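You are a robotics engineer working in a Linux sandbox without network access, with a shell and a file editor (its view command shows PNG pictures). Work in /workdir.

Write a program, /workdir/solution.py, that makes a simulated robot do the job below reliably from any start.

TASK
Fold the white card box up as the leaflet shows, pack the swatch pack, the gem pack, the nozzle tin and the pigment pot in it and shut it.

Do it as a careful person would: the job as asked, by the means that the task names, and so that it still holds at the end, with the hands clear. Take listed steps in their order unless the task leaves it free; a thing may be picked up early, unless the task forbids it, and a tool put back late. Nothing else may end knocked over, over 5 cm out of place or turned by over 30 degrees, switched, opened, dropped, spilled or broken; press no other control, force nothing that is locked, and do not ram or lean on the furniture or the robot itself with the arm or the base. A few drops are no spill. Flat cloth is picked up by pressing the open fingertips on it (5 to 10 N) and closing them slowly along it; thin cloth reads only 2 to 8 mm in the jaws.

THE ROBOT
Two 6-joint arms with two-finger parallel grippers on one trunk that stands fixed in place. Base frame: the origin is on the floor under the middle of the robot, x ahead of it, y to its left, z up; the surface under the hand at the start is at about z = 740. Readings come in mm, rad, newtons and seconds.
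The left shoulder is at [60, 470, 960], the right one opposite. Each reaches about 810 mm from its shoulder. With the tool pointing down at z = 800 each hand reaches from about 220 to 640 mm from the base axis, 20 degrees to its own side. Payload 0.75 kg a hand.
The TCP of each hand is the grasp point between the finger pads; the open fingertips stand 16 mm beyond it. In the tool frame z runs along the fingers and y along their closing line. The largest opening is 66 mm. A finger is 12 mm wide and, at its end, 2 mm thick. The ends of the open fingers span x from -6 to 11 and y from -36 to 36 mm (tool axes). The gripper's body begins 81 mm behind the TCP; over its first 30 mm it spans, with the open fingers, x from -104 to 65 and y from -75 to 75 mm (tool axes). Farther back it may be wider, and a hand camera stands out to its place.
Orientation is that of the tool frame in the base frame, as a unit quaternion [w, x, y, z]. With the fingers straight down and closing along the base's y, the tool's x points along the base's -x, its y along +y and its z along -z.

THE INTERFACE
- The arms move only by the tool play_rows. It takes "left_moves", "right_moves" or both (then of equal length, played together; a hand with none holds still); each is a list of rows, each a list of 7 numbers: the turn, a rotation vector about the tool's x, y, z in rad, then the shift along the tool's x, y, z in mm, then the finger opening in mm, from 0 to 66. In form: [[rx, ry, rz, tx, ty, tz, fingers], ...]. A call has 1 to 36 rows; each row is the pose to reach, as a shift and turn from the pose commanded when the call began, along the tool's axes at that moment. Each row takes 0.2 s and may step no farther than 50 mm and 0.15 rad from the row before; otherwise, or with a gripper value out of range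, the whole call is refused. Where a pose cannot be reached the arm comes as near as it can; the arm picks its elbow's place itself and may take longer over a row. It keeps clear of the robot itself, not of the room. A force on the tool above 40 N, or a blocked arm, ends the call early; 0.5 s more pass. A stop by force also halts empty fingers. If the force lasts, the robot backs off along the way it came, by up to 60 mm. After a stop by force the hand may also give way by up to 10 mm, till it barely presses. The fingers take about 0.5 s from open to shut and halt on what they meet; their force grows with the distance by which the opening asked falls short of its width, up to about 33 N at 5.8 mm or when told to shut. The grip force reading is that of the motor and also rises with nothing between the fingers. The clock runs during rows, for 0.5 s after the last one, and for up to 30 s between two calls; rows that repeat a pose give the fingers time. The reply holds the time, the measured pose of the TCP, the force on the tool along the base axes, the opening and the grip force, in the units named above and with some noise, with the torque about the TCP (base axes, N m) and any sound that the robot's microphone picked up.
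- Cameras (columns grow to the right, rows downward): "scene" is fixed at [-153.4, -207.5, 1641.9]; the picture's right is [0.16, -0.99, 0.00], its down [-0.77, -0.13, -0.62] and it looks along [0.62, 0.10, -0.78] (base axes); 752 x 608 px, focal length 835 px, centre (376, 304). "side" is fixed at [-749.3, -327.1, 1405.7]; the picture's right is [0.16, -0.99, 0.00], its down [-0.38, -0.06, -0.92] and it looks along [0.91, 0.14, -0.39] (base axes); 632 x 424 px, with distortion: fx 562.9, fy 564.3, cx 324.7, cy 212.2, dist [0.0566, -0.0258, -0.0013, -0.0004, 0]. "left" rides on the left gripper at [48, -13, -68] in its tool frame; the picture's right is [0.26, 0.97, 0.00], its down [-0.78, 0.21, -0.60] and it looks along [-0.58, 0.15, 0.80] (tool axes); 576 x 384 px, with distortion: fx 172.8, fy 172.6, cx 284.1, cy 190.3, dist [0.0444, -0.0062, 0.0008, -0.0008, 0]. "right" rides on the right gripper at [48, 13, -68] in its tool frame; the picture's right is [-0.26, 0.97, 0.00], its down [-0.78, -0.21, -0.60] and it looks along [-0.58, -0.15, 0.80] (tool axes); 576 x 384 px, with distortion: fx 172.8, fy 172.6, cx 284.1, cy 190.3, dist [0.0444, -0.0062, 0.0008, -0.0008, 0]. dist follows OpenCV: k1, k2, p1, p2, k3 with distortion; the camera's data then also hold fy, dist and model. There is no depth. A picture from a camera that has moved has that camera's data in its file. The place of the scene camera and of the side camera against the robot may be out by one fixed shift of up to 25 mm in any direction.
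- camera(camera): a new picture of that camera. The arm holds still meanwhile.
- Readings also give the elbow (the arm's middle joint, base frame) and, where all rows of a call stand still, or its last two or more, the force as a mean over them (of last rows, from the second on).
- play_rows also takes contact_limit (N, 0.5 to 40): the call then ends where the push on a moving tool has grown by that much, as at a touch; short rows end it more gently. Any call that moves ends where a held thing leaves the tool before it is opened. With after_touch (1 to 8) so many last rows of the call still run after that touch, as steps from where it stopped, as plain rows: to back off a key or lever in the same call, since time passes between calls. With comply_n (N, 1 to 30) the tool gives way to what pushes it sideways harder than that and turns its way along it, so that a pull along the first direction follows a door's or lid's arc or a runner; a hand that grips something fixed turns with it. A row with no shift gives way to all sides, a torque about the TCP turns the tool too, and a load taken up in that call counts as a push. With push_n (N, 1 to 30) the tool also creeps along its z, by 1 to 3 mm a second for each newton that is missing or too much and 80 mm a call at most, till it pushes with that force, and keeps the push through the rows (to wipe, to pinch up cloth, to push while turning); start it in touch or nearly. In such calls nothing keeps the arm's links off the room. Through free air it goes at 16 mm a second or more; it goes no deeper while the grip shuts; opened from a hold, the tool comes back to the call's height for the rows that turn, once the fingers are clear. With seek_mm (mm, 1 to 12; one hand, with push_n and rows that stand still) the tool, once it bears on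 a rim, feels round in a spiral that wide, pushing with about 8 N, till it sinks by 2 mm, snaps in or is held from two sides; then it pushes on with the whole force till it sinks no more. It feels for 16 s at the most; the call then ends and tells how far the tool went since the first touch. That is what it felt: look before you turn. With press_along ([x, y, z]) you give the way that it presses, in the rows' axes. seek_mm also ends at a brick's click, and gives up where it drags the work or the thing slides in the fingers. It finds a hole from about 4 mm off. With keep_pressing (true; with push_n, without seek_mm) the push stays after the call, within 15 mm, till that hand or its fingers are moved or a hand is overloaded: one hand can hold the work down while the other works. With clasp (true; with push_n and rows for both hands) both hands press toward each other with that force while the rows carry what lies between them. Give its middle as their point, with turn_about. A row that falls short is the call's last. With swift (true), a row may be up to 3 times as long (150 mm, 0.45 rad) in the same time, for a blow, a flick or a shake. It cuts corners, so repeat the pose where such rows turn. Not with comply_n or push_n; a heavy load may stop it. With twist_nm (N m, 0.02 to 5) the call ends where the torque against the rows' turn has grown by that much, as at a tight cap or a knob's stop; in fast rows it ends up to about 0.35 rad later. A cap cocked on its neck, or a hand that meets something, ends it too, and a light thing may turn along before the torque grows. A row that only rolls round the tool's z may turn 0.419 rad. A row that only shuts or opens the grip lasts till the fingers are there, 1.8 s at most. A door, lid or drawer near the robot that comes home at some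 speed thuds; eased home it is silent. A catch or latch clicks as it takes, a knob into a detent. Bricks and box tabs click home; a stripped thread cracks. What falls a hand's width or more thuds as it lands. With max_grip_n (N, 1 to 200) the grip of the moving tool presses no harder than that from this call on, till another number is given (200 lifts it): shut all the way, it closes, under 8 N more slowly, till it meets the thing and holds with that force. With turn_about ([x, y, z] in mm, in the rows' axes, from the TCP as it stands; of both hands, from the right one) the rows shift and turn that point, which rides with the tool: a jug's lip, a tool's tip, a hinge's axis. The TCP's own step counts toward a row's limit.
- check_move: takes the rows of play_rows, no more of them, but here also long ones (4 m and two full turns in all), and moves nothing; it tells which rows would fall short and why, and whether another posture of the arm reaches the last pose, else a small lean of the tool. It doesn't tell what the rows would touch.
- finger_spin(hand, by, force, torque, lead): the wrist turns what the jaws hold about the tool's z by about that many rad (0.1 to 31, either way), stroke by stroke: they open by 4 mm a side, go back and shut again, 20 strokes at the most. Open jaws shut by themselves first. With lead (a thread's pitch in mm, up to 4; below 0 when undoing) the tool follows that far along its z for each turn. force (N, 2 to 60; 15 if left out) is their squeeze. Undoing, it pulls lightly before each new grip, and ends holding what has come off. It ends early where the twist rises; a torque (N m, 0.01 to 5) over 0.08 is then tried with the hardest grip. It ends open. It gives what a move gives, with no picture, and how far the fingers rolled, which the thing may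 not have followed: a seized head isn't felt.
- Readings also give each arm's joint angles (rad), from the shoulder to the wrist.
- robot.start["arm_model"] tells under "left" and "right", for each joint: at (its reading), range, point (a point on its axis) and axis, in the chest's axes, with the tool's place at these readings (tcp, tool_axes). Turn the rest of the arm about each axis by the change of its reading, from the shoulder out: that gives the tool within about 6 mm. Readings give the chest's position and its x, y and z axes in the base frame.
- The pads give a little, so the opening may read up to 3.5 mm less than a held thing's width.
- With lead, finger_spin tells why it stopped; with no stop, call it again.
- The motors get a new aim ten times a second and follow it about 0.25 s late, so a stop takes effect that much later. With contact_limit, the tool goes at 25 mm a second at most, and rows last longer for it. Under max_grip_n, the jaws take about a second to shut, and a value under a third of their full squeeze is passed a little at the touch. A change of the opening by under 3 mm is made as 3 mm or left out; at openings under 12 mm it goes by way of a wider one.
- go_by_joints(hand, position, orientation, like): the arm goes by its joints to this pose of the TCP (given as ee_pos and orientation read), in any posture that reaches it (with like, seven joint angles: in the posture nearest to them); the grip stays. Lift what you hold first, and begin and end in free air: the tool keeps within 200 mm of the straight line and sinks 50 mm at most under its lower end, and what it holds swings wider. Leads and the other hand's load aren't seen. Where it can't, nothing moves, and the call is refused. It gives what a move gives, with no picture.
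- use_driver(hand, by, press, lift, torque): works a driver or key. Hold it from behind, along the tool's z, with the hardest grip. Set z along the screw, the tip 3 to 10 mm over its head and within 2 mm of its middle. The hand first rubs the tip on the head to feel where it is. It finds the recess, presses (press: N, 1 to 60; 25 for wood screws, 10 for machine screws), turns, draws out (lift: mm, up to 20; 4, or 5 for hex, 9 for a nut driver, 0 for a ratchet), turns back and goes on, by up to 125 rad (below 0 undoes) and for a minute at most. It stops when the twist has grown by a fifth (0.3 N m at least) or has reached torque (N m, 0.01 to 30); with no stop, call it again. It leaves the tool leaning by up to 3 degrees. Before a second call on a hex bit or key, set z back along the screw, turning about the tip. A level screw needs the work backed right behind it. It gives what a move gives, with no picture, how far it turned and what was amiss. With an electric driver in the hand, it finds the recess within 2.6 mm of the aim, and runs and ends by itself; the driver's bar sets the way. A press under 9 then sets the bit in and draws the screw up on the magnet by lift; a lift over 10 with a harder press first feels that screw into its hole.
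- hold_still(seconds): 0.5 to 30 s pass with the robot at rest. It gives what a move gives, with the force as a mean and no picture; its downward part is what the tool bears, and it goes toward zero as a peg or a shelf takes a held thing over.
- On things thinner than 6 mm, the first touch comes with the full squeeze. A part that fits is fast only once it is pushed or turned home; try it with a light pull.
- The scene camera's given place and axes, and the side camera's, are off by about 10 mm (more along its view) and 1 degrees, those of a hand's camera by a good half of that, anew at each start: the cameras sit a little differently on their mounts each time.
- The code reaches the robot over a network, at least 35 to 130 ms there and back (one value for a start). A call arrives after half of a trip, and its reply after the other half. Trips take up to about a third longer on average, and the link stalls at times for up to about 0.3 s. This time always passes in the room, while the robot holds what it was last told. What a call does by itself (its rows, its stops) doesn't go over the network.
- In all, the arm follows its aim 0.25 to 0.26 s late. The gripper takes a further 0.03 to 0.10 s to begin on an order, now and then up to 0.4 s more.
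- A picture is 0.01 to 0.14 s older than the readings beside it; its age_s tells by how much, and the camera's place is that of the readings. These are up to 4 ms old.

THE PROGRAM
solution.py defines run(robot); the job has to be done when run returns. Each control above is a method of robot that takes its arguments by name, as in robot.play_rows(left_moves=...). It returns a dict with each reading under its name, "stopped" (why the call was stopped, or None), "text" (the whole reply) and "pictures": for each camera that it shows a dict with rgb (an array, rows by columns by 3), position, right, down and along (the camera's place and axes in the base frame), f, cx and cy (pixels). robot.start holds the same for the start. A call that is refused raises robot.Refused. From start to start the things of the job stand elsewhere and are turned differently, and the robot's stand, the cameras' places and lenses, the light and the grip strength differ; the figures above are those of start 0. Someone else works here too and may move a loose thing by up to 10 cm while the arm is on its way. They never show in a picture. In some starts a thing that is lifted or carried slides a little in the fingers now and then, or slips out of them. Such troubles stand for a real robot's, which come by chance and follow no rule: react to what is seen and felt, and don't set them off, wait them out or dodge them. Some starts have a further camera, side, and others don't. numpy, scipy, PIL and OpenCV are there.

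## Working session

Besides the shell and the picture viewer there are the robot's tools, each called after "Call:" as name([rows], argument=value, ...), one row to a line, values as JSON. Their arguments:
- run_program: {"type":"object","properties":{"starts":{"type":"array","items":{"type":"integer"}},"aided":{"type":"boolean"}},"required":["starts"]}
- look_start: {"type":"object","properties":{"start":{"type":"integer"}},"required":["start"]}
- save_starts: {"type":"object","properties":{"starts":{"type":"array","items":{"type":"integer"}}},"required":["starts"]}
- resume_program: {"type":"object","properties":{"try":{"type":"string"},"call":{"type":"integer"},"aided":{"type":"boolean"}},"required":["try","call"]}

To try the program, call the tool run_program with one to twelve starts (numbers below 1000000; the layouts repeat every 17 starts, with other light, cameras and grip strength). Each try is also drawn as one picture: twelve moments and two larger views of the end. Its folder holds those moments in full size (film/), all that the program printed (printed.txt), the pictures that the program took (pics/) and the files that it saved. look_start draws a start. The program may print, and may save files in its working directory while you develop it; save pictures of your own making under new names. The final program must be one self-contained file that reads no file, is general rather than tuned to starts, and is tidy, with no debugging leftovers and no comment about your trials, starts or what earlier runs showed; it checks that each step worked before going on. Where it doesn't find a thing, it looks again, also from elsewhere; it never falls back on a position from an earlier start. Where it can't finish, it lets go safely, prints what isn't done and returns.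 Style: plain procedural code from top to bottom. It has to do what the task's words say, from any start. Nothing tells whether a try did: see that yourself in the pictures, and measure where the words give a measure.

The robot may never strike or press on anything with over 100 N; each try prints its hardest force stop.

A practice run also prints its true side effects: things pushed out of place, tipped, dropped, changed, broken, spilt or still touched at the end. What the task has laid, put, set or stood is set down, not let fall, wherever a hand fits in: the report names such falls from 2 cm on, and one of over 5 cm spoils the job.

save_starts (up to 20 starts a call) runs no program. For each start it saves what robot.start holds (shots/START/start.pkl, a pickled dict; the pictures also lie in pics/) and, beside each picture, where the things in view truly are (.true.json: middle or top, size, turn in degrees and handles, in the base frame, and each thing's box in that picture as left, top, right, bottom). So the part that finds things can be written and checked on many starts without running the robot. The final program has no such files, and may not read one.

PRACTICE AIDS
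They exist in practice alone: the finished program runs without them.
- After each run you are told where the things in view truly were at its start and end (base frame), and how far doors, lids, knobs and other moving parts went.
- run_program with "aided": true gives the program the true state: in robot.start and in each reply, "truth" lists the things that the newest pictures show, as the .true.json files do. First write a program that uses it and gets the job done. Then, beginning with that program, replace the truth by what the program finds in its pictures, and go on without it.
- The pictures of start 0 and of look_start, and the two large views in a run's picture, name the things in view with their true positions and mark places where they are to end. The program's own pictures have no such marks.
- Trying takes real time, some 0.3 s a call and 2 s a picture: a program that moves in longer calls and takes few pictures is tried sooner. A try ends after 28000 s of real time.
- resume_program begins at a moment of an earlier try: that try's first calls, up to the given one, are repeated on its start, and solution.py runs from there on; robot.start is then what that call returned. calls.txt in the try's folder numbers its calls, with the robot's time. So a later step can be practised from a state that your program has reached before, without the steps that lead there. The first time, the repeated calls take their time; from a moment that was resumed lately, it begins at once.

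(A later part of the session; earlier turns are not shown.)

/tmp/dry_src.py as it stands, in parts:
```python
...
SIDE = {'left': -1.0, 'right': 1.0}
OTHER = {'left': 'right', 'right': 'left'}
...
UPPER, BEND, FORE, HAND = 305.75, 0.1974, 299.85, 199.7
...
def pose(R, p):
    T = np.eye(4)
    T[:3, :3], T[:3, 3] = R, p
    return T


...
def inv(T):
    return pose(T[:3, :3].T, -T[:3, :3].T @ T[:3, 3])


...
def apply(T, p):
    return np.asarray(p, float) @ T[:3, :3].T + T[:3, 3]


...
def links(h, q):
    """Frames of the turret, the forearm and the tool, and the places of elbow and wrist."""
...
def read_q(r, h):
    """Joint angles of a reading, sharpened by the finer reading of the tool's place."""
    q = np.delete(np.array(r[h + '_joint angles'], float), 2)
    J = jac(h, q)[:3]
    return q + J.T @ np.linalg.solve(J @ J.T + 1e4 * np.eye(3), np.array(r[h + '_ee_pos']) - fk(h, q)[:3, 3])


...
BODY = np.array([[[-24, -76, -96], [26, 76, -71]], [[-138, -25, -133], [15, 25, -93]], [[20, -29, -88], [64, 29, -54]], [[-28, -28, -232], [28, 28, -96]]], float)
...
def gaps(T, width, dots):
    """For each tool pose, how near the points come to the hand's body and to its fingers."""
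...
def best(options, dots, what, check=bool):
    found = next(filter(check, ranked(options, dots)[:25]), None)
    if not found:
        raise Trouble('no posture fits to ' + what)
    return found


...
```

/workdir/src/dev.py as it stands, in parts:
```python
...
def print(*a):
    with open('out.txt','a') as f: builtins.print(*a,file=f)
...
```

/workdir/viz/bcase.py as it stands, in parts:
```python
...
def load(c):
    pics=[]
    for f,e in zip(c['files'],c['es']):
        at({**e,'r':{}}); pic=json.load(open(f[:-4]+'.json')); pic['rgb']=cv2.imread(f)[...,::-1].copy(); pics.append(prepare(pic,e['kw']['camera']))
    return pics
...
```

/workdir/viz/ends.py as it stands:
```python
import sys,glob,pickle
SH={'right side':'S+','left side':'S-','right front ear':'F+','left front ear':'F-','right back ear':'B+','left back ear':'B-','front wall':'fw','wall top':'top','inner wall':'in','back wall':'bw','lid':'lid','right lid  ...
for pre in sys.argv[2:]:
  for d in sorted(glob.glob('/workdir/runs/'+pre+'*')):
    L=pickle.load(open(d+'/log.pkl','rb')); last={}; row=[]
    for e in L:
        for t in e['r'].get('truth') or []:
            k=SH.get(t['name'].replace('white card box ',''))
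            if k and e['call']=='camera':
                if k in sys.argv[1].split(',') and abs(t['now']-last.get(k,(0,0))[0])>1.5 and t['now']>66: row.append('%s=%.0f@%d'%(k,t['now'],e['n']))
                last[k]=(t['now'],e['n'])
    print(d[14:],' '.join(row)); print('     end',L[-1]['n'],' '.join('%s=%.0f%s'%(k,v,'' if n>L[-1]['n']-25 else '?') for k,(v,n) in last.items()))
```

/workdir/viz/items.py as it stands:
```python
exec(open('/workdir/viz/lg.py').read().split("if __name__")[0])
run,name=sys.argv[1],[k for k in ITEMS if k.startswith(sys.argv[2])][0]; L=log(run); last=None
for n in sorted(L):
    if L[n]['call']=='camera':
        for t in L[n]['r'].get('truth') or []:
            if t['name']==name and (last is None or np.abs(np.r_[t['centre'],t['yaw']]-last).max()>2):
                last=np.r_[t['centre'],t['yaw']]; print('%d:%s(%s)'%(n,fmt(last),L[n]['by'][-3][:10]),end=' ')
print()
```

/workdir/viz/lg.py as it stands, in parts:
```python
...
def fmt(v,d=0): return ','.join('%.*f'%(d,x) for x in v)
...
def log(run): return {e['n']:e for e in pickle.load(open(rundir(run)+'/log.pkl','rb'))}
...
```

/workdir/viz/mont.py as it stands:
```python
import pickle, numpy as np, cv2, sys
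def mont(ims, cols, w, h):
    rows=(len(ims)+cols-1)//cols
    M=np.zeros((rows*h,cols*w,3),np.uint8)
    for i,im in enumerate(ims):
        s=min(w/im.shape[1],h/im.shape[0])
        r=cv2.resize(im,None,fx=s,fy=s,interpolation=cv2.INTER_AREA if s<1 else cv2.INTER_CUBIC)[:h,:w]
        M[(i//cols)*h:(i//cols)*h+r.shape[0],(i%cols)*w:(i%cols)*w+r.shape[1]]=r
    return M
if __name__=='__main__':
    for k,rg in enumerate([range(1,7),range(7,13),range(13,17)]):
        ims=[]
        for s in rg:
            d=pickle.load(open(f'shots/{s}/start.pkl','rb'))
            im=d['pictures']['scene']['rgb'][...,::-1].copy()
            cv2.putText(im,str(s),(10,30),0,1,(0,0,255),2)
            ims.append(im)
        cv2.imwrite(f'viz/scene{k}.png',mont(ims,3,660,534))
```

```bash
cd /workdir && sed -n 505,516p runs/075_start38/calls.txt | cut -c1-250; python3 viz/lg.py 075_start38 496 516 | cut -c1-260; cat src/plan.py
```

```text
505 1044.5 s play_rows
506 1047.0 s hold_still
507 1048.4 s play_rows
508 1051.0 s hold_still
509 1052.4 s play_rows
510 1053.2 s play_rows
511 1054.5 s play_rows
512 1055.6 s play_rows
513 1057.4 s play_rows
514 1058.4 s play_rows
515 1059.6 s play_rows
516 1060.6 s play_rows
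496 swing<travel<lock_fron |l 73,-39,16 miss 0.7,0.4,-0.5 F 3,4,12 w8.1/0 f31 |r 56,70,113 miss -17.7,7.6,14.7 F -5,1,0 w0.0/0 f26 
497 swing<travel<lock_fron |r 73,60,99 miss -0.9,-1.6,1.0 F -5,2,1 w0.0/0 f26 
498 move<arrive<lock_front |r 72,60,66 miss -1.2,-1.7,-0.5 F 1,-0,2 w0.0/0 f26 
499 settle<arrive<lock_fro |r 76,62,66 miss 2.7,0.2,-0.1 F 2,-0,2 w0.0/0 f26 
500 settle<arrive<lock_fro |r 70,63,65 miss -3.2,0.9,-1.7 F 0,0,1 w0.0/0 f26 
501 settle<arrive<lock_fro |r 74,63,67 miss 0.2,1.2,0.6 F 0,-0,2 w0.0/0 f25 
502 set_grip<lock_front<at |r 73,63,67 miss -0.0,1.2,0.1 F -1,0,1 w0.0/0 f26 
503 move<lock_front<attemp |r 73,63,60 miss -0.7,1.0,2.5 F -4,3,4 w0.0/0 f26 
504 lean<lock_front<attemp |r 73,63,59 miss -0.0,1.3,1.8 F 1,3,31 w0.0/0 f26 
505 set_grip<lock_front<at |l 73,-40,14 miss 0.7,-0.1,-2.0 F -1,0,9 w8.7/7 f12 |r 72,63,58 miss -1.0,1.3,0.5 F -0,1,25 w0.0/0 f26 
506 wait<lock_front<attemp |l 73,-40,14 miss 0.6,-0.1,-2.7 F -1,-0,7 w8.7/7 f12 |r 72,63,57 miss -1.4,1.4,-0.0 F 1,1,24 w0.0/0 f26 
507 set_grip<lock_front<at |l 74,-38,7 miss 1.6,1.7,-8.9 F -1,-2,2 w10.8/11 f0 click, click
508 wait<lock_front<attemp |l 74,-38,7 miss 1.7,1.9,-9.6 F -3,-1,2 w11.0/11 f1 
509 move<lift_off<lock_fro |l 75,-38,6 miss 1.9,2.1,-10.1 F -2,-0,2 w10.8/11 f0 |r 72,62,65 miss -1.9,-0.2,1.7 F -1,0,-3 w0.0/0 f26 
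510 move<lift_off<lock_fro |l 75,-38,6 miss 2.0,2.1,-10.7 F -0,-0,2 w10.8/11 f1 |r 75,61,78 miss 1.1,-0.7,-50.0 F -0,0,-3 w0.0/0 f26 
511 set_grip<let_go<attemp |l 77,-38,3 miss 2.0,-0.3,-2.2 F 4,4,2 w20.7/21 f0 |r 75,61,79 miss 0.1,-0.4,1.0 F -0,-0,-2 w0.0/0 f26 
512 move<lift_off<let_go<a |l 76,-39,13 miss 1.2,-0.8,1.8 F -5,-4,-3 w20.8/21 f0 |r 75,61,79 miss 0.5,-0.3,1.8 F 1,-0,-3 w0.0/0 f26 
513 move<lift_off<let_go<a |l 76,-40,106 miss 1.0,-2.1,2.1 F 1,-0,-2 w20.8/21 f0 |r 75,61,80 miss 0.8,-0.6,2.9 F 2,1,-3 w0.0/0 f26 
514 set_grip<let_go<attemp |l 75,-40,107 miss 0.8,-2.3,3.0 F 1,1,-2 w20.8/21 f0 |r 84,56,62 miss 8.6,-4.2,-18.4 F -2,1,6 w9.7/10 f0 
515 move<lift_off<let_go<a |l 75,-40,109 miss 0.2,-2.5,5.2 F 1,1,-1 w20.8/21 f0 |r 85,56,61 miss 9.3,-4.4,-25.2 F -1,-0,5 w9.5/10 f0 
516 move<lift_off<let_go<a |l 75,-40,109 miss 0.0,-2.6,5.9 F 2,1,-3 w20.8/21 f0 |r 80,58,62 miss 4.5,-2.9,-45.8 F 4,-0,-2 w9.8/10 f0 

# ---------------------------------------------------------------- choosing postures that fit

BODY = np.array([[[-24, -76, -96], [26, 76, -71]], [[-138, -25, -133], [15, 25, -93]], [[20, -29, -88], [64, 29, -54]], [[-28, -28, -232], [28, 28, -96]]], float)
PARK = np.array([0.35, -0.35, 1.85, 0.0, 1.55, 0.35])
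PLATFORM_X, PLATFORM_Z = 186.0, 862.0
BODY_DOTS = np.concatenate([block_dots(lo, hi) for lo, hi in BODY])
FINGER_DOTS = np.array([[x0 + (x1 - x0) * f, 2 + 26 * f, 16 - 70 * f] for x0, x1 in ((-1.4, -26), (8.5, 26)) for f in (0.25, 0.5, 0.75, 1)])


def carry(T, P):
    """Points P of the frames T (..., 4, 4) in the base frame."""
    return P @ np.swapaxes(T[..., :3, :3], -1, -2) + T[..., None, :3, 3]


def hand_dots(T, width):
    fingers = FINGER_DOTS + np.multiply.outer(np.broadcast_to(width, T.shape[:-2]), [[0, 0.5, 0]])
    return np.concatenate([carry(T, BODY_DOTS), carry(T, fingers), carry(T, fingers * [1, -1, 1])], -2)


def gaps(T, width, dots):
    """For each tool pose, how near the points come to the hand's body and to its fingers."""
    if dots.size == 0 or T.size == 0:
        return np.full((2,) + T.shape[:-2], 99.0)
    x, y, z = np.moveaxis((dots - T[..., None, :3, 3]).astype(np.float32) @ T[..., :3, :3].astype(np.float32), -1, 0)
    y = np.abs(y)
    body = np.min([np.maximum(np.maximum(np.abs(x - (a[0] + b[0]) / 2) - (b[0] - a[0]) / 2, y - b[1]),
                              np.abs(z - (a[2] + b[2]) / 2) - (b[2] - a[2]) / 2).min(-1) for a, b in BODY.tolist()], 0)
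    y, up = y - np.asarray(width, np.float32)[..., None] / 2, np.minimum(16 - z, 68)
    finger = np.max([z - 16, -72 - z, 0.08 * up - y, 0.93 * (y - 2 - 0.39 * up), 0.95 * (x - 8.5 - 0.26 * up), 0.95 * (-1.4 - 0.36 * up - x)], 0)
    return np.array([body, finger.min(-1)])


def reach(h, T):
    """Joint angles for many tool poses, and for each how many mm it has to spare."""
    s = SIDE[h]
    w = T[..., :3, 3] - HAND * T[..., :3, 2] - shoulder(h)
    far = np.linalg.norm(w, axis=-1)
    e = np.arccos(np.clip((far ** 2 - UPPER ** 2 - FORE ** 2) / (2 * UPPER * FORE), -1, 1))
    a = np.arccos(w[..., 2] / far) - np.arctan2(FORE * np.sin(e), UPPER + FORE * np.cos(e))
    yaw = np.arctan2(w[..., 1], w[..., 0])
    F = Rot.from_euler('ZY', np.stack([yaw, a + e], -1).reshape(-1, 2)).as_matrix().reshape(w.shape + (3,))
    M = np.swapaxes(F, -1, -2) @ T[..., :3, :3]
    q = np.stack([s * yaw, a - BEND, e + BEND, s * np.arctan2(M[..., 1, 2], M[..., 0, 2]), np.arccos(np.clip(M[..., 2, 2], -1, 1)),
                  s * np.arctan2(M[..., 2, 1], -M[..., 2, 0])], -1) - S.arm[h].off
    room = np.min([597 - far, 200 * (Q_HI[1] - 0.01 - q[..., 1]), 150 * (q[..., 4] - 0.2),
                   150 * np.minimum(Q_HI - q, q - Q_LO)[..., 2:].min(-1)], 0)
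    return q, room


def forearm_dots(h, T):
    """Points along the forearm, from the wrist back, for tool poses T."""
    wrist = T[..., :3, 3] - HAND * T[..., :3, 2]
    w = wrist - shoulder(h)
    half = np.linalg.norm(w, axis=-1, keepdims=True) / 2
    elbow = shoulder(h) + w / 2 + unit(UP - unit(w) * unit(w)[..., 2:]) * np.sqrt(np.maximum(303 ** 2 - half ** 2, 0))
    return wrist[..., None, :] + (elbow - wrist)[..., None, :] * np.linspace(0, 0.6, 6)[:, None]


def arm_gaps(h, T, width, others, widths):
    """How much room is left between one arm at each of the poses T and the other arm at each of its poses."""
    own, far = hand_dots(T, width), forearm_dots(OTHER[h], others)
    hands = gaps(others[:, None], widths[:, None], own).min(0) - 10
    return np.min([hands, gaps(others[:, None], widths[:, None], forearm_dots(h, T))[0] - 58, gaps(T, width, far[:, None])[0] - 58], 0)


def room_dots(without=None):
    """Points on the things that no hand may touch."""
    return np.concatenate([S.leaflet] + [apply(T, ITEMS[name]) for name, T in S.items.items() if name != without])


def fixed_gap(P):
    """How far sets of points keep from the robot's platform and from the walls."""
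    walls = -(P @ S.walls[:, :3].T + S.walls[:, 3]).max(-1, initial=-99)
    return np.minimum(np.maximum(P[..., 0] - PLATFORM_X, P[..., 2] - PLATFORM_Z), walls).min(-1)


def leaflet_gap(h, T):
    """How far the forearm keeps from the leaflet at tool poses T."""
    return np.minimum(cKDTree(S.leaflet).query(forearm_dots(h, T), distance_upper_bound=200)[0].min(-1), 200) - 55


def leeway(h, T, width, dots, touched=None):
    """The least margins (reach, table, platform, things) of paths T (count, steps, 4, 4); the fingers may meet `touched`."""
    q, room = reach(h, T)
    margins = np.full((len(T), 4), -99.0)
    margins[:, 0] = room.min(1) - S.slack - 500 * (np.abs(np.diff(q, axis=1, prepend=q[:, :1])).max((1, 2)) > 2)
    ok = margins[:, 0] > 0
    if ok.any():
        P = hand_dots(T[ok], width[ok])
        margins[ok, 1] = P[..., :len(BODY_DOTS), 2].min((1, 2)) - S.B[2, 3] - 7
        margins[ok, 2] = np.minimum(fixed_gap(P), leaflet_gap(h, T[ok])).min(1) - S.slack
    ok = margins[:, :3].min(1) > 0
    margins[ok, 3] = 99
    for k in range(T.shape[1]):
        body, finger = gaps(T[ok, k], width[ok, k], dots[k] if isinstance(dots, list) else dots)
        margins[ok, 3] = np.min([margins[ok, 3], body - 4, 2 * finger], 0)
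        if touched is not None:
            margins[ok, 3] = np.minimum(margins[ok, 3], gaps(T[ok, k], width[ok, k], touched[k])[0] - 2)
        ok &= margins[:, 3] > 0
    return margins


def strain(margins):
    """A cost that grows as margins run out."""
    return np.where(margins > 0, np.exp(-np.maximum(margins, 0) / 10), 50 - margins).sum(-1)


def stance(tilt, lean, flip):
    """Fingers down and closing along x, then tilted along y and leaned toward +x (degrees)."""
    return ry(np.radians(lean)) @ rx(np.radians(tilt)) @ np.array([[0, flip, 0], [flip, 0, 0], [0, 0, -1.0]])


def on_tip(R, point, across=0.0, down=-UP):
    """The tool pose with the lower corner of a fingertip (`across` along the tool's y) at a point."""
    corner = TIP + [5 * np.clip(8 * (down @ R[:, 0]), -1, 1), across, 0]
    return pose(R, np.asarray(point, float) - R @ corner)


def option(h, poses, widths, cost=0.0, **more):
    return SimpleNamespace(hand=h, T=np.array(poses), width=np.broadcast_to(widths, len(poses)).astype(float), cost=cost, **more)


def ranked(options, dots, touched=None):
    """The options that fit, the roomiest first."""
    for h in SIDE:
        own = [o for o in options if o.hand == h]
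        if own:
            margins = leeway(h, np.array([o.T for o in own]), np.array([o.width for o in own]), dots, touched)
            for o, m in zip(own, margins):
                o.margins, o.score = m, o.cost + strain(m)
    return sorted([o for o in options if o.score < 50], key=lambda o: o.score)


def best(options, dots, what, check=bool):
    found = next(filter(check, ranked(options, dots)[:25]), None)
    if not found:
        raise Trouble('no posture fits to ' + what)
    return found


def holds(spots, widths, near=None):
    """Ways to press the fingertips down on spots of the box (its own frame)."""
    out = []
    for h in SIDE if len(spots) else ():
        home = apply(inv(S.B), shoulder(h)) - np.mean(spots, 0)
        for way in np.arctan2(home[1], home[0]) + np.radians([-75, -50, -25, 0, 25, 50, 75]):
            for tilt, flip in product((8, 18, 28, 38), (1, -1)):
                R = rz(way + np.pi / 2) @ stance(tilt, 0, flip)
                for T in [S.B @ on_tip(R, spot) for spot in spots]:
                    cost = tilt / 150 + (0 if near is None else np.linalg.norm((T[:3, 3] - near)[:2]) / 250)
                    out += [option(h, [shift(70 * UP) @ T, T], width, cost + 0.25 * k) for k, width in enumerate(widths)]
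    return out


def best_pair(workers, holders, what, shy=0.0):
    """The best way to work with one hand while the other holds."""
    pick, least = None, 50
    for w in workers[:40]:
        others = [o for o in holders if o.hand != w.hand and o.score + w.score < least][:600]
        if others:
            gap = arm_gaps(w.hand, w.T, w.width, np.array([o.T[-1] for o in others]), np.array([o.width[-1] for o in others])).min(1)
            total = w.score + np.array([o.score for o in others]) + 1.5 * strain(gap[:, None]) + shy * np.exp(-gap / 20)
            if total.min() < least:
                pick, least = (w, others[total.argmin()]), total.min()
    if pick is None:
        raise Trouble('no two postures fit to ' + what)
    return pick


def viewpoints(dots, tilts, shapes=({},)):
    """Tool poses from which a hand's camera sees these points past its fingers, the best first."""
    target, options = dots.mean(0), []
    for h in SIDE:
        home, lens = np.arctan2(*(shoulder(h) - target)[1::-1]), S.lens[h]
        for (way, tilt), roll in product([(0, 0)] + list(product((-70, -25, 25, 70), tilts)), range(0, 360, 30)):
            R = rz(home + np.radians(way + 90)) @ stance(tilt, 0, 1) @ rz(np.radians(roll))
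            for far in (220, 280, 350, 440):
                T = pose(R, target - R @ (MOUNT[h][:3, 3] + far * unit([-0.15, 0, 1])))
                seen = np.nan_to_num(pixels(lens['open'], project(lens, T @ S.arm[h].mount, dots))).mean()
                options.append(option(h, [T], 66, 2.5 * (1 - seen) + far / 300 + tilt / 100))
    found = [o for o in ranked(options, np.concatenate([*map(raised_dots, shapes), room_dots()])) if min(o.margins[3] - 20, *o.margins[1:3]) > 20]
    for o in found:
        o.q, o.eye = reach(o.hand, o.T[0])[0], apply(o.T[0], MOUNT[o.hand][:3, 3])
    return found


def clearances(h, path, width):
    """The room along a joint path: from platform and walls, the leaflet, the other arm, the table, things, and of what is held."""
    T, other = np.array([fk(h, q + S.arm[h].off) for q in path]), OTHER[h]
    dots, P, widths = np.concatenate([raised_dots(), room_dots(S.held)]), hand_dots(T, width), np.full(len(T), width)
    room = [fixed_gap(P) + 10, np.minimum(gaps(T, widths, S.leaflet).min(0) - 25, leaflet_gap(h, T)),
            arm_gaps(h, T, widths, aimed(other)[None], np.array([S.arm[other].grip]))[0] + 10,
            P[..., 2].min(1) - S.B[2, 3] - 25, gaps(T, widths, dots).min(0)]
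    if S.held:
        room.append(cKDTree(dots).query(carry(T @ S.in_hand, ITEMS[S.held]))[0].min(1))
    return np.array(room)


def stopovers(h, q):
    """Postures above q, beside it and drawn back from it, through which a way may lead."""
    T = fk(h, q + S.arm[h].off)
    inward = unit((shoulder(h) - T[:3, 3]) * [1, 1, 0])
    steps = [z * UP + d * inward for z, d in product((25, 60, 120), (0, 40, 100, 170))] + [-d * T[:3, 2] for d in (50, 110)]
    steps += [z * UP + d * np.cross(UP, inward) for z, d in product((50, 150), (-70, 70))]
    stops, room = reach(h, np.array([shift(step) @ T for step in steps]))
    return list(stops[room > 0]) + [np.r_[q[0] + aside, PARK[1:5], roll] for aside, roll in ((0, q[0]), (0, q[5]), (0.3, q[5]), (-0.3, q[5]))]


def route(h, ends, width):
    """The shortest way by joints between two postures that clears everything, and the room of each kind that it lacks."""
    need = np.minimum(clearances(h, ends, width).min(1, keepdims=True), 22) - 4
    stops = np.array(ends + stopovers(h, ends[0]) + stopovers(h, ends[1]) + [PARK])
    stops = stops[(clearances(h, stops, width) > need).all(0)]
    cost, lack = np.abs(stops[:, None] - stops) @ [3, 3, 2, 1, 1, 0.7] + 0.3, {}
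    while True:
        onward, way = dijkstra(cost, indices=1, return_predecessors=True)[1], [0]
        while way[-1] != 1:
            way.append(onward[way[-1]])
        legs = list(zip(way, way[1:]))
        if all(leg in lack for leg in legs):
            return stops[way[1:]], np.max([lack[leg] for leg in legs], 0)
        for i, j in [leg for leg in legs if leg not in lack]:
            path = np.linspace(stops[i], stops[j], 3 + int(16 * np.abs(stops[i] - stops[j]).max()))
            lack[i, j] = lack[j, i] = np.maximum(need - clearances(h, path, width), 0).max(1)
            cost[[i, j], [j, i]] += 3 * lack[i, j].sum()


def approachable(o):
    """Whether a hand gets from its parking place to the first pose of an option, past the platform, the walls and the leaflet."""
    return route(o.hand, [PARK, reach(o.hand, o.T[0])[0]], o.width[0])[1][:2].max() < 4


def travel(h, T, width=None):
    """Swing a hand through free air to a pose or to joint angles."""
    a = S.arm[h]
    resync(h)
    width = a.grip if width is None else width
    stops, lack = route(h, [a.aim, reach(h, T)[0] if T.ndim == 2 else T], width)
    if lack[:3].max() > 15:
        raise Trouble('no way is free for the %s hand' % h)
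    swing({h: stops}, {h: width})
    resync(h)


def park(h):
    if np.abs(S.arm[h].aim - PARK).max() > 0.01:
        travel(h, PARK)
```

```bash
cd /workdir && grep -E 'Trying|##' runs/075_*/out.txt | cut -c1-260; python3 viz/ends.py top,in 075; python3 viz/items.py 075_start40 swa
```

```text
runs/075_start12/out.txt:   ## 540 heard click, click
runs/075_start35/out.txt:Trying again: the inner wall does not go down past the ears
runs/075_start35/out.txt:   ## 469 stopped in row 5 (left hand): the force on the tool passed its limit at 41 N (the readings
runs/075_start35/out.txt:Trying again: stopped in row 5 (left hand): the force on the tool passed its limit at 41 N (the readings are from after the stop); the commanded pose is now the measured one
runs/075_start35/out.txt:   ## 509 heard click, click
runs/075_start36/out.txt:   ## 177 stopped in row 1 (left hand): the force on the tool passed its limit at 42 N (the readings
runs/075_start36/out.txt:Trying again: stopped in row 1 (left hand): the force on the tool passed its limit at 42 N (the readings are from after the stop); the commanded pose is now the measured one
runs/075_start36/out.txt:   ## 394 heard click, click
runs/075_start37/out.txt:   ## 198 stopped in row 12 (right hand): the force on the tool passed its limit at 40 N (the readin
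runs/075_start37/out.txt:Trying again: stopped in row 12 (right hand): the force on the tool passed its limit at 40 N (the readings are from after the stop); the commanded pose is now the measured one
runs/075_start37/out.txt:Trying again: the inner wall does not go down past the ears
runs/075_start37/out.txt:   ## 461 right hand out of reach, approached as far as the arm can row 1 (row 1: the arm would meet the other arm; short by 10.0 mm and 0.0 rad)
runs/075_start37/out.txt:Trying again: right hand out of reach, approached as far as the arm can row 1 (row 1: the arm would meet the other arm; short by 10.0 mm and 0.0 rad)
runs/075_start37/out.txt:   ## 494 right hand out of reach, approached as far as the arm can row 1 (row 1: the arm would meet the other arm; short by 11.0 mm and 0.0 rad)
runs/075_start37/out.txt:Trying again: right hand out of reach, approached as far as the arm can row 1 (row 1: the arm would meet the other arm; short by 11.0 mm and 0.0 rad)
runs/075_start37/out.txt:   ## 536 heard click, click
runs/075_start37/out.txt:Trying again: the jaws have lost the edge of the left lid wing
runs/075_start37/out.txt:Trying again: the nozzle tin is not in the jaws
runs/075_start38/out.txt:Trying again: something is in the way of the right hand
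runs/075_start38/out.txt:   ## 507 heard click, click
runs/075_start38/out.txt:   ## 510 right hand out of reach, approached as far as the arm can row 1 (row 1: the arm would meet the other arm; short by 5.0 mm and 0.0 rad)
runs/075_start38/out.txt:Trying again: right hand out of reach, approached as far as the arm can row 1 (row 1: the arm would meet the other arm; short by 5.0 mm and 0.0 rad)
runs/075_start38/out.txt:   ## 593 right hand out of reach, approached as far as the arm can row 4 (row 4: the arm would meet the other arm; short by 13.0 mm and 0.0 rad)
runs/075_start38/out.txt:Trying again: right hand out of reach, approached as far as the arm can row 4 (row 4: the arm would meet the other arm; short by 13.0 mm and 0.0 rad)
runs/075_start38/out.txt:   ## 629 right hand out of reach, approached as far as the arm can row 2 (row 2: the arm would meet the other arm; short by 5.0 mm and 0.017 rad)
runs/075_start38/out.txt:Trying again: right hand out of reach, approached as far as the arm can row 2 (row 2: the arm would meet the other arm; short by 5.0 mm and 0.017 rad)
runs/075_start38/out.txt:   ## 711 right hand out of reach, approached as far as the arm can row 1 (row 1: the arm would meet the other arm; short by 3.0 mm and 0.0 rad)
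runs/075_start38/out.txt:Trying again: right hand out of reach, approached as far as the arm can row 1 (row 1: the arm would meet the other arm; short by 3.0 mm and 0.0 rad)
runs/075_start40/out.txt:   ## 501 heard click, click
runs/075_start40/out.txt:Trying again: the swatch pack is not in the jaws
runs/075_start40/out.txt:   ## 726 stopped in row 7 (left hand): the held thing left the tool; the commanded pose is now the 
runs/075_start40/out.txt:Trying again: stopped in row 7 (left hand): the held thing left the tool; the commanded pose is now the measured one
runs/075_start41/out.txt:   ## 431 heard click, click
runs/075_start41/out.txt:Trying again: the jaws have lost the edge of the left lid wing
runs/075_start42/out.txt:   ## 461 heard click, click
runs/075_start43/out.txt:Trying again: something is in the way of the right hand
runs/075_start43/out.txt:   ## 452 right hand out of reach, approached as far as the arm can row 36 (row 36: the arm would meet the other arm; short by 5.0 mm and 0.0 rad)
runs/075_start43/out.txt:Trying again: right hand out of reach, approached as far as the arm can row 36 (row 36: the arm would meet the other arm; short by 5.0 mm and 0.0 rad)
runs/075_start43/out.txt:   ## 524 heard click, click
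runs/075_start43/out.txt:Trying again: the jaws have lost the edge of the right lid wing
075_start12 top=81@550 in=98@550 top=77@697 in=102@703 top=85@826 in=94@826
     end 843 S-=90 B-=90 F-=90 bw=88 fw=90 top=85 in=94 S+=90 W-=89 F+=90 lid=93 B+=89 W+=90 flap=86
075_start35 top=79@519 in=100@519 top=89@842 in=90@842
     end 858 B-=87? W-=89 S-=89 bw=88 lid=93 F-=90 F+=90 S+=89 in=90 top=89 B+=90 fw=90 W+=89 flap=86
075_start36 top=85@404 in=94@404 top=87@673 in=92@673
     end 689 flap=88 in=92 W+=89 lid=92 top=87 F+=90 fw=90 W-=88 bw=22? B+=90 F-=90 S+=89 S-=89 B-=92?
075_start37 in=71@469 top=83@547 in=96@547 top=89@862 in=91@862
     end 879 W-=90 flap=86 lid=94 B-=92? F+=90 bw=22? W+=90 S+=90 in=91 top=88 fw=90 F-=90 B+=90 S-=90
075_start38 top=83@521 in=96@521 top=88@601 in=91@601 top=87@640 in=93@640 top=89@722 in=90@722
     end 726 W-=0 lid=0 bw=-0 B-=92 flap=0? W+=0 B+=85 S-=89 S+=89 in=90 fw=90 top=89 F-=90 F+=90
075_start40 top=87@512 in=92@512 top=76@693 in=103@699 top=85@875 in=94@875
     end 893 W+=90 B+=90 lid=94 bw=88 flap=86 S+=90 W-=90 B-=90 in=94 top=85 F-=90 F+=90 fw=90 S-=90
075_start41 top=80@441 in=99@441 top=76@601 in=103@607 top=82@750 in=97@750
     end 770 W+=88 B+=90 S+=89 lid=90 bw=90 flap=90 in=97 top=82 fw=90 F+=90 F-=90 S-=89 B-=90 W-=88
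075_start42 top=79@470 in=100@470 top=73@652 in=106@658
     end 807 W+=88 flap=87 lid=93 F+=90 B+=90 in=104 top=74 bw=88 W-=90 fw=90 S+=89 F-=90 S-=88? B-=87?
075_start43 in=70@460 top=79@533 in=100@533 top=88@834 in=91@834
     end 850 W+=88 flap=88 in=91 B+=90 lid=92 top=88 F-=90 fw=90 bw=23? S-=89 F+=90 B-=90? S+=89 W-=90
4:240,208,750,7(g) 234:505,470,750,90(press) 714:544,385,750,89(g) 734:543,324,750,119(g) 764:349,-27,826,93(carry_item) 772:348,-28,753,93(g) 875:347,-21,753,93(g) 
```

```bash
cd /workdir && grep -E '##.*meet the other' runs/*/out.txt | cut -c1-220; cat viz/lg.py; cat src/kin.py | sed -n 1,155p
```

```text
runs/075_start37/out.txt:   ## 461 right hand out of reach, approached as far as the arm can row 1 (row 1: the arm would meet the other arm; short by 10.0 mm and 0.0 rad)
runs/075_start37/out.txt:   ## 494 right hand out of reach, approached as far as the arm can row 1 (row 1: the arm would meet the other arm; short by 11.0 mm and 0.0 rad)
runs/075_start38/out.txt:   ## 510 right hand out of reach, approached as far as the arm can row 1 (row 1: the arm would meet the other arm; short by 5.0 mm and 0.0 rad)
runs/075_start38/out.txt:   ## 593 right hand out of reach, approached as far as the arm can row 4 (row 4: the arm would meet the other arm; short by 13.0 mm and 0.0 rad)
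runs/075_start38/out.txt:   ## 629 right hand out of reach, approached as far as the arm can row 2 (row 2: the arm would meet the other arm; short by 5.0 mm and 0.017 rad)
runs/075_start38/out.txt:   ## 711 right hand out of reach, approached as far as the arm can row 1 (row 1: the arm would meet the other arm; short by 3.0 mm and 0.0 rad)
runs/075_start43/out.txt:   ## 452 right hand out of reach, approached as far as the arm can row 36 (row 36: the arm would meet the other arm; short by 5.0 mm and 0.0 rad)
import sys,pickle,glob,json,re
exec(''.join(open('/workdir/src/%s.py'%n).read() for n in 'kin ctl box vis see find plan look task fold job'.split()))
sys.path.insert(0,'/workdir/viz')
np.set_printoptions(precision=1,suppress=True,linewidth=200)
def fmt(v,d=0): return ','.join('%.*f'%(d,x) for x in v)
def rundir(run): return min(glob.glob('/workdir/runs/'+run+'*'),key=len)
def log(run): return {e['n']:e for e in pickle.load(open(rundir(run)+'/log.pkl','rb'))}
def state(run,name): vars(S).update(pickle.load(open(rundir(run)+'/state_%s.pkl'%name,'rb'))[1])
def at(e):
    S.arm={h:SimpleNamespace(**a) for h,a in e['arm'].items()}; S.B,S.ang,S.items,S.fast=e['B'],dict(e['ang']),dict(e['items']),e['fast']; S.reading={**{h+'_grip_width':S.arm[h].grip for h in SIDE},**e['r']}
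    for h,a in S.arm.items():
        if h+'_ee_pos' in e['r']: a.q=read_q(e['r'],h)
def trace(run,a,b,hands=None):
    L=log(run); last={}
    for n in range(a,b+1):
        if n not in L: print(n,"refused"); continue
        e=L[n]
        if e['call']=='camera': print(n,'camera',e['kw']['camera']); continue
        at(e); Bi=inv(S.B); s='%d %s'%(n,'<'.join(x for x in e['by'][::-1] if x not in('g','<lambda>','play'))[:22])
        for h in hands or SIDE:
            p=apply(Bi@where(h),TIP); w=e['r'].get(h+'_grip_width',0); F=Bi[:3,:3]@e['r'][h+'_wrist_force']
            if h not in last or np.abs(last[h]-np.r_[p,w]).max()>0.4 or hands: s+=' |%s %s miss %s F %s w%.1f/%.0f f%.0f'%(h[0],fmt(p),fmt(p-apply(Bi@aimed(h),TIP),1),fmt(F),w,S.arm[h].grip,e['r'][h+'_finger_force'])
            last[h]=np.r_[p,w]
        print(s,e['r'].get('heard') or '')
def picture(run,n):
    L=log(run); cams=[k for k in sorted(L) if L[k]['call']=='camera']
    fs=sorted(glob.glob(rundir(run)+'/pics/*.png'),key=lambda f:int(re.search(r'(\d+)_\w+.png',f)[1]))[-len(cams):]
    f=fs[cams.index(n)]; at(L[n]); pic=json.load(open(f[:-4]+'.json')); pic['rgb']=cv2.imread(f)[...,::-1].copy()
    return prepare(pic,L[n]['kw']['camera'])
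def overlay(pic,B,angles,tag='',z=2):
    im=cv2.resize(pic['rgb'][...,::-1],None,fx=z,fy=z,interpolation=cv2.INTER_CUBIC); e=edges_seen(pic,camera_pose(pic),frames(B,angles),list(PANELS),2)
    for a,o,n,f in zip(e.at,e.off,e.n,e.found):
        p=(a-o*n)*z; cv2.circle(im,(int(p[0]),int(p[1])),1,(0,200,0) if f and abs(o)<1.3 else (0,0,255),-1)
    cv2.putText(im,tag,(4,20),0,.7,(0,0,255),2); return im
from mont import mont
if __name__=='__main__' and len(sys.argv)>3: trace(sys.argv[1],int(sys.argv[2]),int(sys.argv[3]),sys.argv[4:])
import re
from contextlib import suppress
import cv2
import numpy as np
from itertools import product
from types import SimpleNamespace
from scipy.ndimage import map_coordinates
from scipy.sparse.csgraph import dijkstra
from scipy.spatial import cKDTree
from scipy.spatial.transform import Rotation as Rot

# ---------------------------------------------------------------- geometry and arm model

SIDE = {'left': -1.0, 'right': 1.0}
OTHER = {'left': 'right', 'right': 'left'}
Q_LO = np.array([-3.054, -1.815, 0.035, -3.054, -1.832, -3.054])
Q_HI = np.array([3.054, 1.221, 3.106, 3.054, 2.199, 3.054])
UPPER, BEND, FORE, HAND = 305.75, 0.1974, 299.85, 199.7
TIP = np.array([3.6, 0.0, 16.0])
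UP = np.array([0.0, 0.0, 1.0])


def rx(a):
    c, s = np.cos(a), np.sin(a)
    return np.array([[1, 0, 0], [0, c, -s], [0, s, c]])


def ry(a):
    c, s = np.cos(a), np.sin(a)
    return np.array([[c, 0, s], [0, 1, 0], [-s, 0, c]])


def rz(a):
    c, s = np.cos(a), np.sin(a)
    return np.array([[c, -s, 0], [s, c, 0], [0, 0, 1]])


def unit(v):
    v = np.asarray(v, float)
    return v / (np.linalg.norm(v, axis=-1, keepdims=True) + 1e-12)


def pose(R, p):
    T = np.eye(4)
    T[:3, :3], T[:3, 3] = R, p
    return T


def shift(p):
    return pose(np.eye(3), p)


def inv(T):
    return pose(T[:3, :3].T, -T[:3, :3].T @ T[:3, 3])


def turn(v):
    return cv2.Rodrigues(np.array(v, float))[0]


def turn_of(R):
    return Rot.from_matrix(R).as_rotvec()


def dpose(x):
    return pose(turn(x[:3]), x[3:])


def dlog(T):
    return np.r_[turn_of(T[:3, :3]), T[:3, 3]]


def apply(T, p):
    return np.asarray(p, float) @ T[:3, :3].T + T[:3, 3]


def block_dots(lo, hi, step=30):
    """Points along the edges of a block."""
    axes = [np.linspace(a, b, int(np.ceil((b - a) / step)) + 1) for a, b in zip(lo, hi)]
    P = np.stack(np.meshgrid(*axes), -1).reshape(-1, 3)
    return P[((P == lo) | (P == hi)).sum(1) >= 2]


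def shoulder(h):
    return np.array([60.0, -470.0 * SIDE[h], 960.0])


def links(h, q):
    """Frames of the turret, the forearm and the tool, and the places of elbow and wrist."""
    s = SIDE[h]
    A = rz(s * q[0])
    F = A @ ry(q[1] + q[2])
    R = F @ rz(s * q[3]) @ ry(q[4]) @ rz(s * q[5])
    elbow = shoulder(h) + UPPER * (A @ ry(q[1] + BEND))[:, 2]
    return A, F, R, elbow, elbow + FORE * F[:, 2]


def fk(h, q):
    _, _, R, _, wrist = links(h, q)
    return pose(R, wrist + HAND * R[:, 2])


def ik(h, T, near=None):
    """Joint angles for a tool pose (wrist bent downward unless near says otherwise), or None."""
    s = SIDE[h]
    w = T[:3, 3] - HAND * T[:3, 2] - shoulder(h)
    c = (w @ w - UPPER ** 2 - FORE ** 2) / (2 * UPPER * FORE)
    if abs(c) > 1:
        return None
    e = np.arccos(c)
    a = np.arctan2(np.hypot(w[0], w[1]), w[2]) - np.arctan2(FORE * np.sin(e), UPPER + FORE * c)
    q = np.array([s * np.arctan2(w[1], w[0]), a - BEND, e + BEND])
    M = (rz(s * q[0]) @ ry(q[1] + q[2])).T @ T[:3, :3]
    both = [np.r_[q, s * np.arctan2(k * M[1, 2], k * M[0, 2]), k * np.arccos(np.clip(M[2, 2], -1, 1)),
                  s * np.arctan2(k * M[2, 1], -k * M[2, 0])] for k in (1, -1)]
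    return both[0] if near is None else min(both, key=lambda t: np.abs(t - near).sum())


def jac(h, q):
    """Shift (rows 0-2) and turn (rows 3-5) of the tool for each joint."""
    s = SIDE[h]
    A, F, R, elbow, wrist = links(h, q)
    axes = np.array([s * UP, A[:, 1], A[:, 1], s * F[:, 2], (F @ rz(s * q[3]))[:, 1], s * R[:, 2]])
    at = np.array([shoulder(h), shoulder(h), elbow, wrist, wrist, wrist])
    return np.r_[np.cross(axes, wrist + HAND * R[:, 2] - at).T, axes.T]


def gravity(h, q):
    """Torque of the arm's own weight about each joint, in N m."""
    _, F, R, elbow, wrist = links(h, q)
    axes = jac(h, q)[3:].T
    loads = [(0.8, 0.3 * shoulder(h) + 0.7 * elbow), (0.75, 0.4 * elbow + 0.6 * wrist), (0.8, wrist + R @ [-8, 0, 85])]
    joints = zip(axes, [shoulder(h), shoulder(h), elbow, wrist, wrist, wrist], [0, 0, 1, 2, 2, 2])
    return np.array([sum(9.81e-3 * m * ((c - o)[0] * a[1] - (c - o)[1] * a[0]) for m, c in loads[k:]) for a, o, k in joints])


def read_pose(r, h):
    w, x, y, z = r[h + '_orientation']
    return pose(Rot.from_quat([x, y, z, w]).as_matrix(), r[h + '_ee_pos'])


def read_q(r, h):
    """Joint angles of a reading, sharpened by the finer reading of the tool's place."""
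    q = np.delete(np.array(r[h + '_joint angles'], float), 2)
    J = jac(h, q)[:3]
    return q + J.T @ np.linalg.solve(J @ J.T + 1e4 * np.eye(3), np.array(r[h + '_ee_pos']) - fk(h, q)[:3, 3])


def hand_pose(point, along, xhint, local=TIP):
    """The tool pose that points along a direction and has its own point `local` at `point`."""
    z = unit(along)
    x = unit(np.asarray(xhint, float) - z * (z @ xhint))
    R = np.array([x, np.cross(z, x), z]).T
    return pose(R, np.asarray(point, float) - R @ local)
```

```bash
cd /workdir && cat > viz/meet.py <<'EOF'
import sys; sys.path.insert(0,'/workdir/viz')
sys.argv=sys.argv[:1]
from lg import *
def seg(a,b,c,d):
    t=np.linspace(0,1,41)[:,None]; P=a+(b-a)*t; Q=c+(d-c)*t
    D=np.linalg.norm(P[:,None]-Q,axis=2); i,j=np.unravel_index(D.argmin(),D.shape); return D.min(),i/40,j/40
rows=[]
for run in sorted(glob.glob('/workdir/runs/0[67]*')):
    name=run.split('/')[-1]
    try: L=log(name)
    except Exception: continue
    for n,e in L.items():
        r=e['r']
        if e['call']=='camera' or 'left_ee_pos' not in r or 'right_ee_pos' not in r: continue
        q={h:read_q(r,h) for h in SIDE}
        G={}
        for h in SIDE:
            A,F,R,el,wr=links(h,q[h]); G[h]=(el,wr,wr+HAND*R[:,2],R)
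        if np.linalg.norm(G['left'][1]-G['right'][1])>260: continue
        ev=any('out of reach' in k and 'other arm' in r[k] for k in r)
        l,rr=G['left'],G['right']
        rows.append((name,n,ev,np.linalg.norm(l[1]-rr[1]),seg(l[1],l[2]-100*l[3][:,2],rr[1],rr[2]-100*rr[3][:,2]),seg(l[0],l[1],rr[1],rr[2]-90*rr[3][:,2]),seg(l[1],l[2]-90*l[3][:,2],rr[0],rr[1]),e['by'][-2:],G))
pickle.dump(rows,open('/workdir/viz/meet.pkl','wb'))
def show(x): print(x[0],x[1],'EV' if x[2] else '  ','wrists %.0f'%x[3],'hand-hand %.0f (%.2f %.2f)'%x[4],'Lfore-Rhand %.0f (%.2f %.2f)'%x[5],'Lhand-Rfore %.0f (%.2f %.2f)'%x[6],x[7])
for x in rows:
    if x[2]: show(x)
print()
seen={}
for x in sorted([x for x in rows if not x[2]],key=lambda x:min(x[4][0],x[5][0],x[6][0])):
    k=(x[0],x[1]//30)
    if k in seen: continue
    seen[k]=1; show(x)
    if len(seen)>25: break
EOF
python3 viz/meet.py; python3 - <<'EOF'
import pickle,glob
L={e['n']:e for e in pickle.load(open('/workdir/runs/075_start38/log.pkl','rb'))}
print(L[510]['r'].get('text'))
print({k:v for k,v in L[510]['r'].items() if 'reach' in k})
EOF
```

```text
075_start37 461 EV wrists 212 hand-hand 152 (0.17 1.00) Lfore-Rhand 140 (0.82 1.00) Lhand-Rfore 212 (0.00 1.00) ['swing', 'play']
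075_start37 494 EV wrists 215 hand-hand 153 (0.12 1.00) Lfore-Rhand 139 (0.82 1.00) Lhand-Rfore 215 (0.00 1.00) ['swing', 'play']
075_start38 510 EV wrists 210 hand-hand 152 (0.28 1.00) Lfore-Rhand 144 (0.85 1.00) Lhand-Rfore 210 (0.00 1.00) ['move', 'play']
075_start38 593 EV wrists 219 hand-hand 151 (0.00 1.00) Lfore-Rhand 132 (0.80 1.00) Lhand-Rfore 219 (0.00 1.00) ['move', 'play']
075_start38 629 EV wrists 212 hand-hand 155 (0.28 1.00) Lfore-Rhand 144 (0.82 1.00) Lhand-Rfore 212 (0.00 1.00) ['settle', 'play']
075_start38 711 EV wrists 211 hand-hand 153 (0.28 1.00) Lfore-Rhand 143 (0.82 1.00) Lhand-Rfore 211 (0.00 1.00) ['move', 'play']
075_start43 452 EV wrists 218 hand-hand 148 (0.00 1.00) Lfore-Rhand 132 (0.82 1.00) Lhand-Rfore 218 (0.00 1.00) ['swing', 'play']

075_start35 514    wrists 241 hand-hand 171 (0.33 1.00) Lfore-Rhand 127 (0.62 1.00) Lhand-Rfore 241 (0.00 1.00) ['set_grip', 'play']
075_start40 685    wrists 135 hand-hand 128 (0.00 0.42) Lfore-Rhand 128 (1.00 0.40) Lhand-Rfore 135 (0.00 1.00) ['raise_lid', 'wait']
075_start43 453    wrists 220 hand-hand 146 (0.00 1.00) Lfore-Rhand 128 (0.80 1.00) Lhand-Rfore 220 (0.00 1.00) ['set_grip', 'play']
073_start20 706    wrists 135 hand-hand 129 (1.00 1.00) Lfore-Rhand 135 (1.00 0.05) Lhand-Rfore 135 (0.05 1.00) ['move', 'play']
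073_start20 646    wrists 136 hand-hand 130 (1.00 1.00) Lfore-Rhand 136 (1.00 0.07) Lhand-Rfore 136 (0.03 1.00) ['move', 'play']
061_start1 454    wrists 253 hand-hand 182 (0.35 1.00) Lfore-Rhand 130 (0.57 1.00) Lhand-Rfore 253 (0.00 1.00) ['set_grip', 'play']
061_start14 511    wrists 257 hand-hand 174 (0.00 1.00) Lfore-Rhand 131 (0.65 1.00) Lhand-Rfore 257 (0.00 1.00) ['set_grip', 'play']
071_start1 499    wrists 243 hand-hand 173 (0.25 1.00) Lfore-Rhand 131 (0.65 1.00) Lhand-Rfore 243 (0.00 1.00) ['set_grip', 'play']
073_start20 730    wrists 137 hand-hand 131 (1.00 1.00) Lfore-Rhand 137 (1.00 0.07) Lhand-Rfore 137 (0.03 1.00) ['lock_front', 'wait']
061_start14 509    wrists 257 hand-hand 175 (0.00 1.00) Lfore-Rhand 132 (0.65 1.00) Lhand-Rfore 257 (0.00 1.00) ['move', 'play']
073_start20 660    wrists 138 hand-hand 132 (0.97 1.00) Lfore-Rhand 137 (1.00 0.07) Lhand-Rfore 138 (0.00 1.00) ['lock_front', 'wait']
071_start1 719    wrists 146 hand-hand 141 (0.00 0.38) Lfore-Rhand 132 (0.80 0.03) Lhand-Rfore 146 (0.00 1.00) ['raise_lid', 'wait']
075_start38 665    wrists 213 hand-hand 148 (0.07 1.00) Lfore-Rhand 132 (0.82 1.00) Lhand-Rfore 213 (0.00 1.00) ['swing', 'play']
075_start38 594    wrists 220 hand-hand 152 (0.00 1.00) Lfore-Rhand 132 (0.78 1.00) Lhand-Rfore 220 (0.00 1.00) ['set_grip', 'play']
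061_start1 436    wrists 151 hand-hand 133 (1.00 0.85) Lfore-Rhand 151 (1.00 0.00) Lhand-Rfore 146 (0.38 1.00) ['move', 'play']
075_start38 627    wrists 213 hand-hand 148 (0.05 1.00) Lfore-Rhand 133 (0.82 1.00) Lhand-Rfore 213 (0.00 1.00) ['swing', 'play']
075_start43 526    wrists 244 hand-hand 175 (0.10 1.00) Lfore-Rhand 133 (0.65 1.00) Lhand-Rfore 244 (0.00 1.00) ['move', 'play']
069_start13 564    wrists 138 hand-hand 133 (0.00 0.35) Lfore-Rhand 133 (1.00 0.33) Lhand-Rfore 138 (0.00 1.00) ['raise_lid', 'wait']
075_start35 688    wrists 147 hand-hand 141 (0.00 0.40) Lfore-Rhand 134 (0.82 0.10) Lhand-Rfore 147 (0.00 1.00) ['raise_lid', 'wait']
069_start14 697    wrists 141 hand-hand 136 (0.00 0.38) Lfore-Rhand 134 (0.88 0.12) Lhand-Rfore 141 (0.00 1.00) ['raise_lid', 'wait']
075_start37 495    wrists 217 hand-hand 151 (0.03 1.00) Lfore-Rhand 134 (0.80 1.00) Lhand-Rfore 217 (0.00 1.00) ['set_grip', 'play']
075_start37 462    wrists 214 hand-hand 149 (0.07 1.00) Lfore-Rhand 134 (0.82 1.00) Lhand-Rfore 214 (0.00 1.00) ['set_grip', 'play']
061_start1 623    wrists 151 hand-hand 146 (0.00 0.38) Lfore-Rhand 135 (0.78 0.00) Lhand-Rfore 151 (0.00 1.00) ['raise_lid', 'wait']
073_start20 625    wrists 147 hand-hand 135 (0.97 1.00) Lfore-Rhand 145 (1.00 0.17) Lhand-Rfore 147 (0.03 1.00) ['move', 'play']
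066_start11 621    wrists 247 hand-hand 177 (0.28 1.00) Lfore-Rhand 135 (0.62 1.00) Lhand-Rfore 247 (0.00 1.00) ['set_grip', 'play']
075_start38 547    wrists 216 hand-hand 151 (0.07 1.00) Lfore-Rhand 136 (0.80 1.00) Lhand-Rfore 216 (0.00 1.00) ['swing', 'play']
None
{'right hand out of reach, approached as far as the arm can': 'row 1 (row 1: the arm would meet the other arm; short by 5.0 mm and 0.0 rad)'}
```

```bash
cd /workdir && cat > viz/meet2.py <<'EOF'
import sys; sys.path.insert(0,'/workdir/viz')
sys.argv=sys.argv[:1]
from lg import *
rows=pickle.load(open('/workdir/viz/meet.pkl','rb'))
out=[]
for x in rows:
    G=x[8]; best=None
    for h in SIDE:
        el,wr,tcp,R=G[h]; o=G[OTHER[h]]
        T=pose(R,tcp); P=o[1]+(o[0]-o[1])*np.linspace(-0.0,1,61)[:,None]
        Q=apply(inv(T),P)
        D=np.array([np.linalg.norm(np.maximum(np.maximum(lo-Q,Q-hi),0),axis=1) for lo,hi in BODY])
        b,k=np.unravel_index(D.argmin(),D.shape)
        g=gaps(T[None],np.array([0.]),(o[1]+(o[0]-o[1])*np.linspace(0,.6,6)[:,None]))[0][0]
        if best is None or D.min()<best[0]: best=(D.min(),h,b,k/60,Q[k],g)
    out.append((x[0],x[1],x[2],best,x[7]))
def show(x): print(x[0],x[1],'EV' if x[2] else '  ','d %.0f %s box%d at %.2f'%x[3][:4],fmt(x[3][4]),'maxnorm %.0f'%x[3][5],x[4])
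for x in out:
    if x[2]: show(x)
print(); seen={}
for x in sorted([x for x in out if not x[2]],key=lambda x:x[3][0]):
    k=(x[0],x[1]//40)
    if k in seen: continue
    seen[k]=1; show(x)
    if len(seen)>30: break
EOF
python3 viz/meet2.py
```

```text
075_start37 461 EV d 60 right box0 at 0.20 -30,-136,-74 maxnorm 57 ['swing', 'play']
075_start37 494 EV d 59 right box0 at 0.20 -29,-135,-70 maxnorm 56 ['swing', 'play']
075_start38 510 EV d 66 right box0 at 0.22 -27,-142,-80 maxnorm 65 ['move', 'play']
075_start38 593 EV d 51 right box0 at 0.25 -31,-126,-61 maxnorm 49 ['move', 'play']
075_start38 629 EV d 66 right box0 at 0.23 -26,-142,-81 maxnorm 65 ['settle', 'play']
075_start38 711 EV d 66 right box0 at 0.22 -24,-142,-80 maxnorm 65 ['move', 'play']
075_start43 452 EV d 51 right box0 at 0.22 -35,-124,-58 maxnorm 47 ['swing', 'play']

075_start35 514    d 45 right box0 at 0.37 42,113,-51 maxnorm 37 ['set_grip', 'play']
075_start43 453    d 47 right box0 at 0.22 -35,-118,-51 maxnorm 42 ['set_grip', 'play']
071_start1 499    d 49 right box0 at 0.38 43,119,-54 maxnorm 43 ['set_grip', 'play']
061_start1 454    d 50 right box0 at 0.35 -45,-121,-64 maxnorm 44 ['set_grip', 'play']
075_start43 526    d 50 right box0 at 0.37 41,123,-61 maxnorm 44 ['move', 'play']
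075_start38 594    d 51 right box0 at 0.25 -31,-125,-60 maxnorm 49 ['set_grip', 'play']
075_start38 665    d 52 right box0 at 0.22 -27,-127,-64 maxnorm 51 ['swing', 'play']
075_start38 627    d 52 right box0 at 0.22 -30,-127,-63 maxnorm 50 ['swing', 'play']
075_start37 495    d 53 right box0 at 0.22 -33,-128,-65 maxnorm 50 ['set_grip', 'play']
075_start37 462    d 53 right box0 at 0.20 -30,-129,-66 maxnorm 50 ['set_grip', 'play']
066_start11 621    d 55 right box0 at 0.32 -51,-120,-52 maxnorm 40 ['set_grip', 'play']
075_start38 547    d 55 right box0 at 0.22 -27,-130,-62 maxnorm 54 ['swing', 'play']
071_start39 549    d 56 right box0 at 0.33 52,122,-52 maxnorm 44 ['set_grip', 'play']
075_start38 497    d 57 right box0 at 0.22 -28,-132,-70 maxnorm 55 ['swing', 'play']
069_start14 538    d 59 right box0 at 0.35 -55,-121,-48 maxnorm 44 ['set_grip', 'play']
061_start14 512    d 59 right box0 at 0.37 44,109,-25 maxnorm 47 ['move', 'play']
075_start43 517    d 64 right box0 at 0.35 37,139,-83 maxnorm 57 ['swing', 'play']
075_start38 712    d 65 right box0 at 0.22 -25,-141,-80 maxnorm 65 ['set_grip', 'play']
071_start8 481    d 65 right box0 at 0.40 46,137,-57 maxnorm 56 ['lean', 'play']
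071_start26 338    d 66 right box1 at 0.00 -201,42,-92 maxnorm 63 ['fold_ear', 'wait']
060_start12 375    d 67 right box1 at 0.00 -201,43,-81 maxnorm 63 ['fold_ear', 'wait']
066_start11 481    d 67 right box1 at 0.00 -201,-7,-71 maxnorm 63 ['fold_ear', 'wait']
069_start4 653    d 67 right box0 at 0.35 -47,-139,-61 maxnorm 58 ['set_grip', 'play']
075_start38 348    d 68 right box1 at 0.00 -204,41,-88 maxnorm 66 ['fold_ear', 'wait']
069_start11 415    d 68 right box1 at 0.00 -205,-13,-82 maxnorm 67 ['fold_ear', 'wait']
060_start14 556    d 68 left box0 at 0.00 53,-139,-70 maxnorm 63 ['set_grip', 'play']
061_start12 381    d 68 right box1 at 0.00 -202,47,-81 maxnorm 64 ['fold_ear', 'wait']
061_start3 327    d 68 right box1 at 0.00 -204,42,-88 maxnorm 66 ['fold_ear', 'wait']
073_start20 743    d 69 left box0 at 0.00 64,-132,-109 maxnorm 56 ['set_grip', 'play']
073_start20 683    d 70 left box0 at 0.00 64,-133,-108 maxnorm 57 ['set_grip', 'play']
073_start20 624    d 70 left box0 at 0.00 71,-129,-106 maxnorm 53 ['move', 'play']
```

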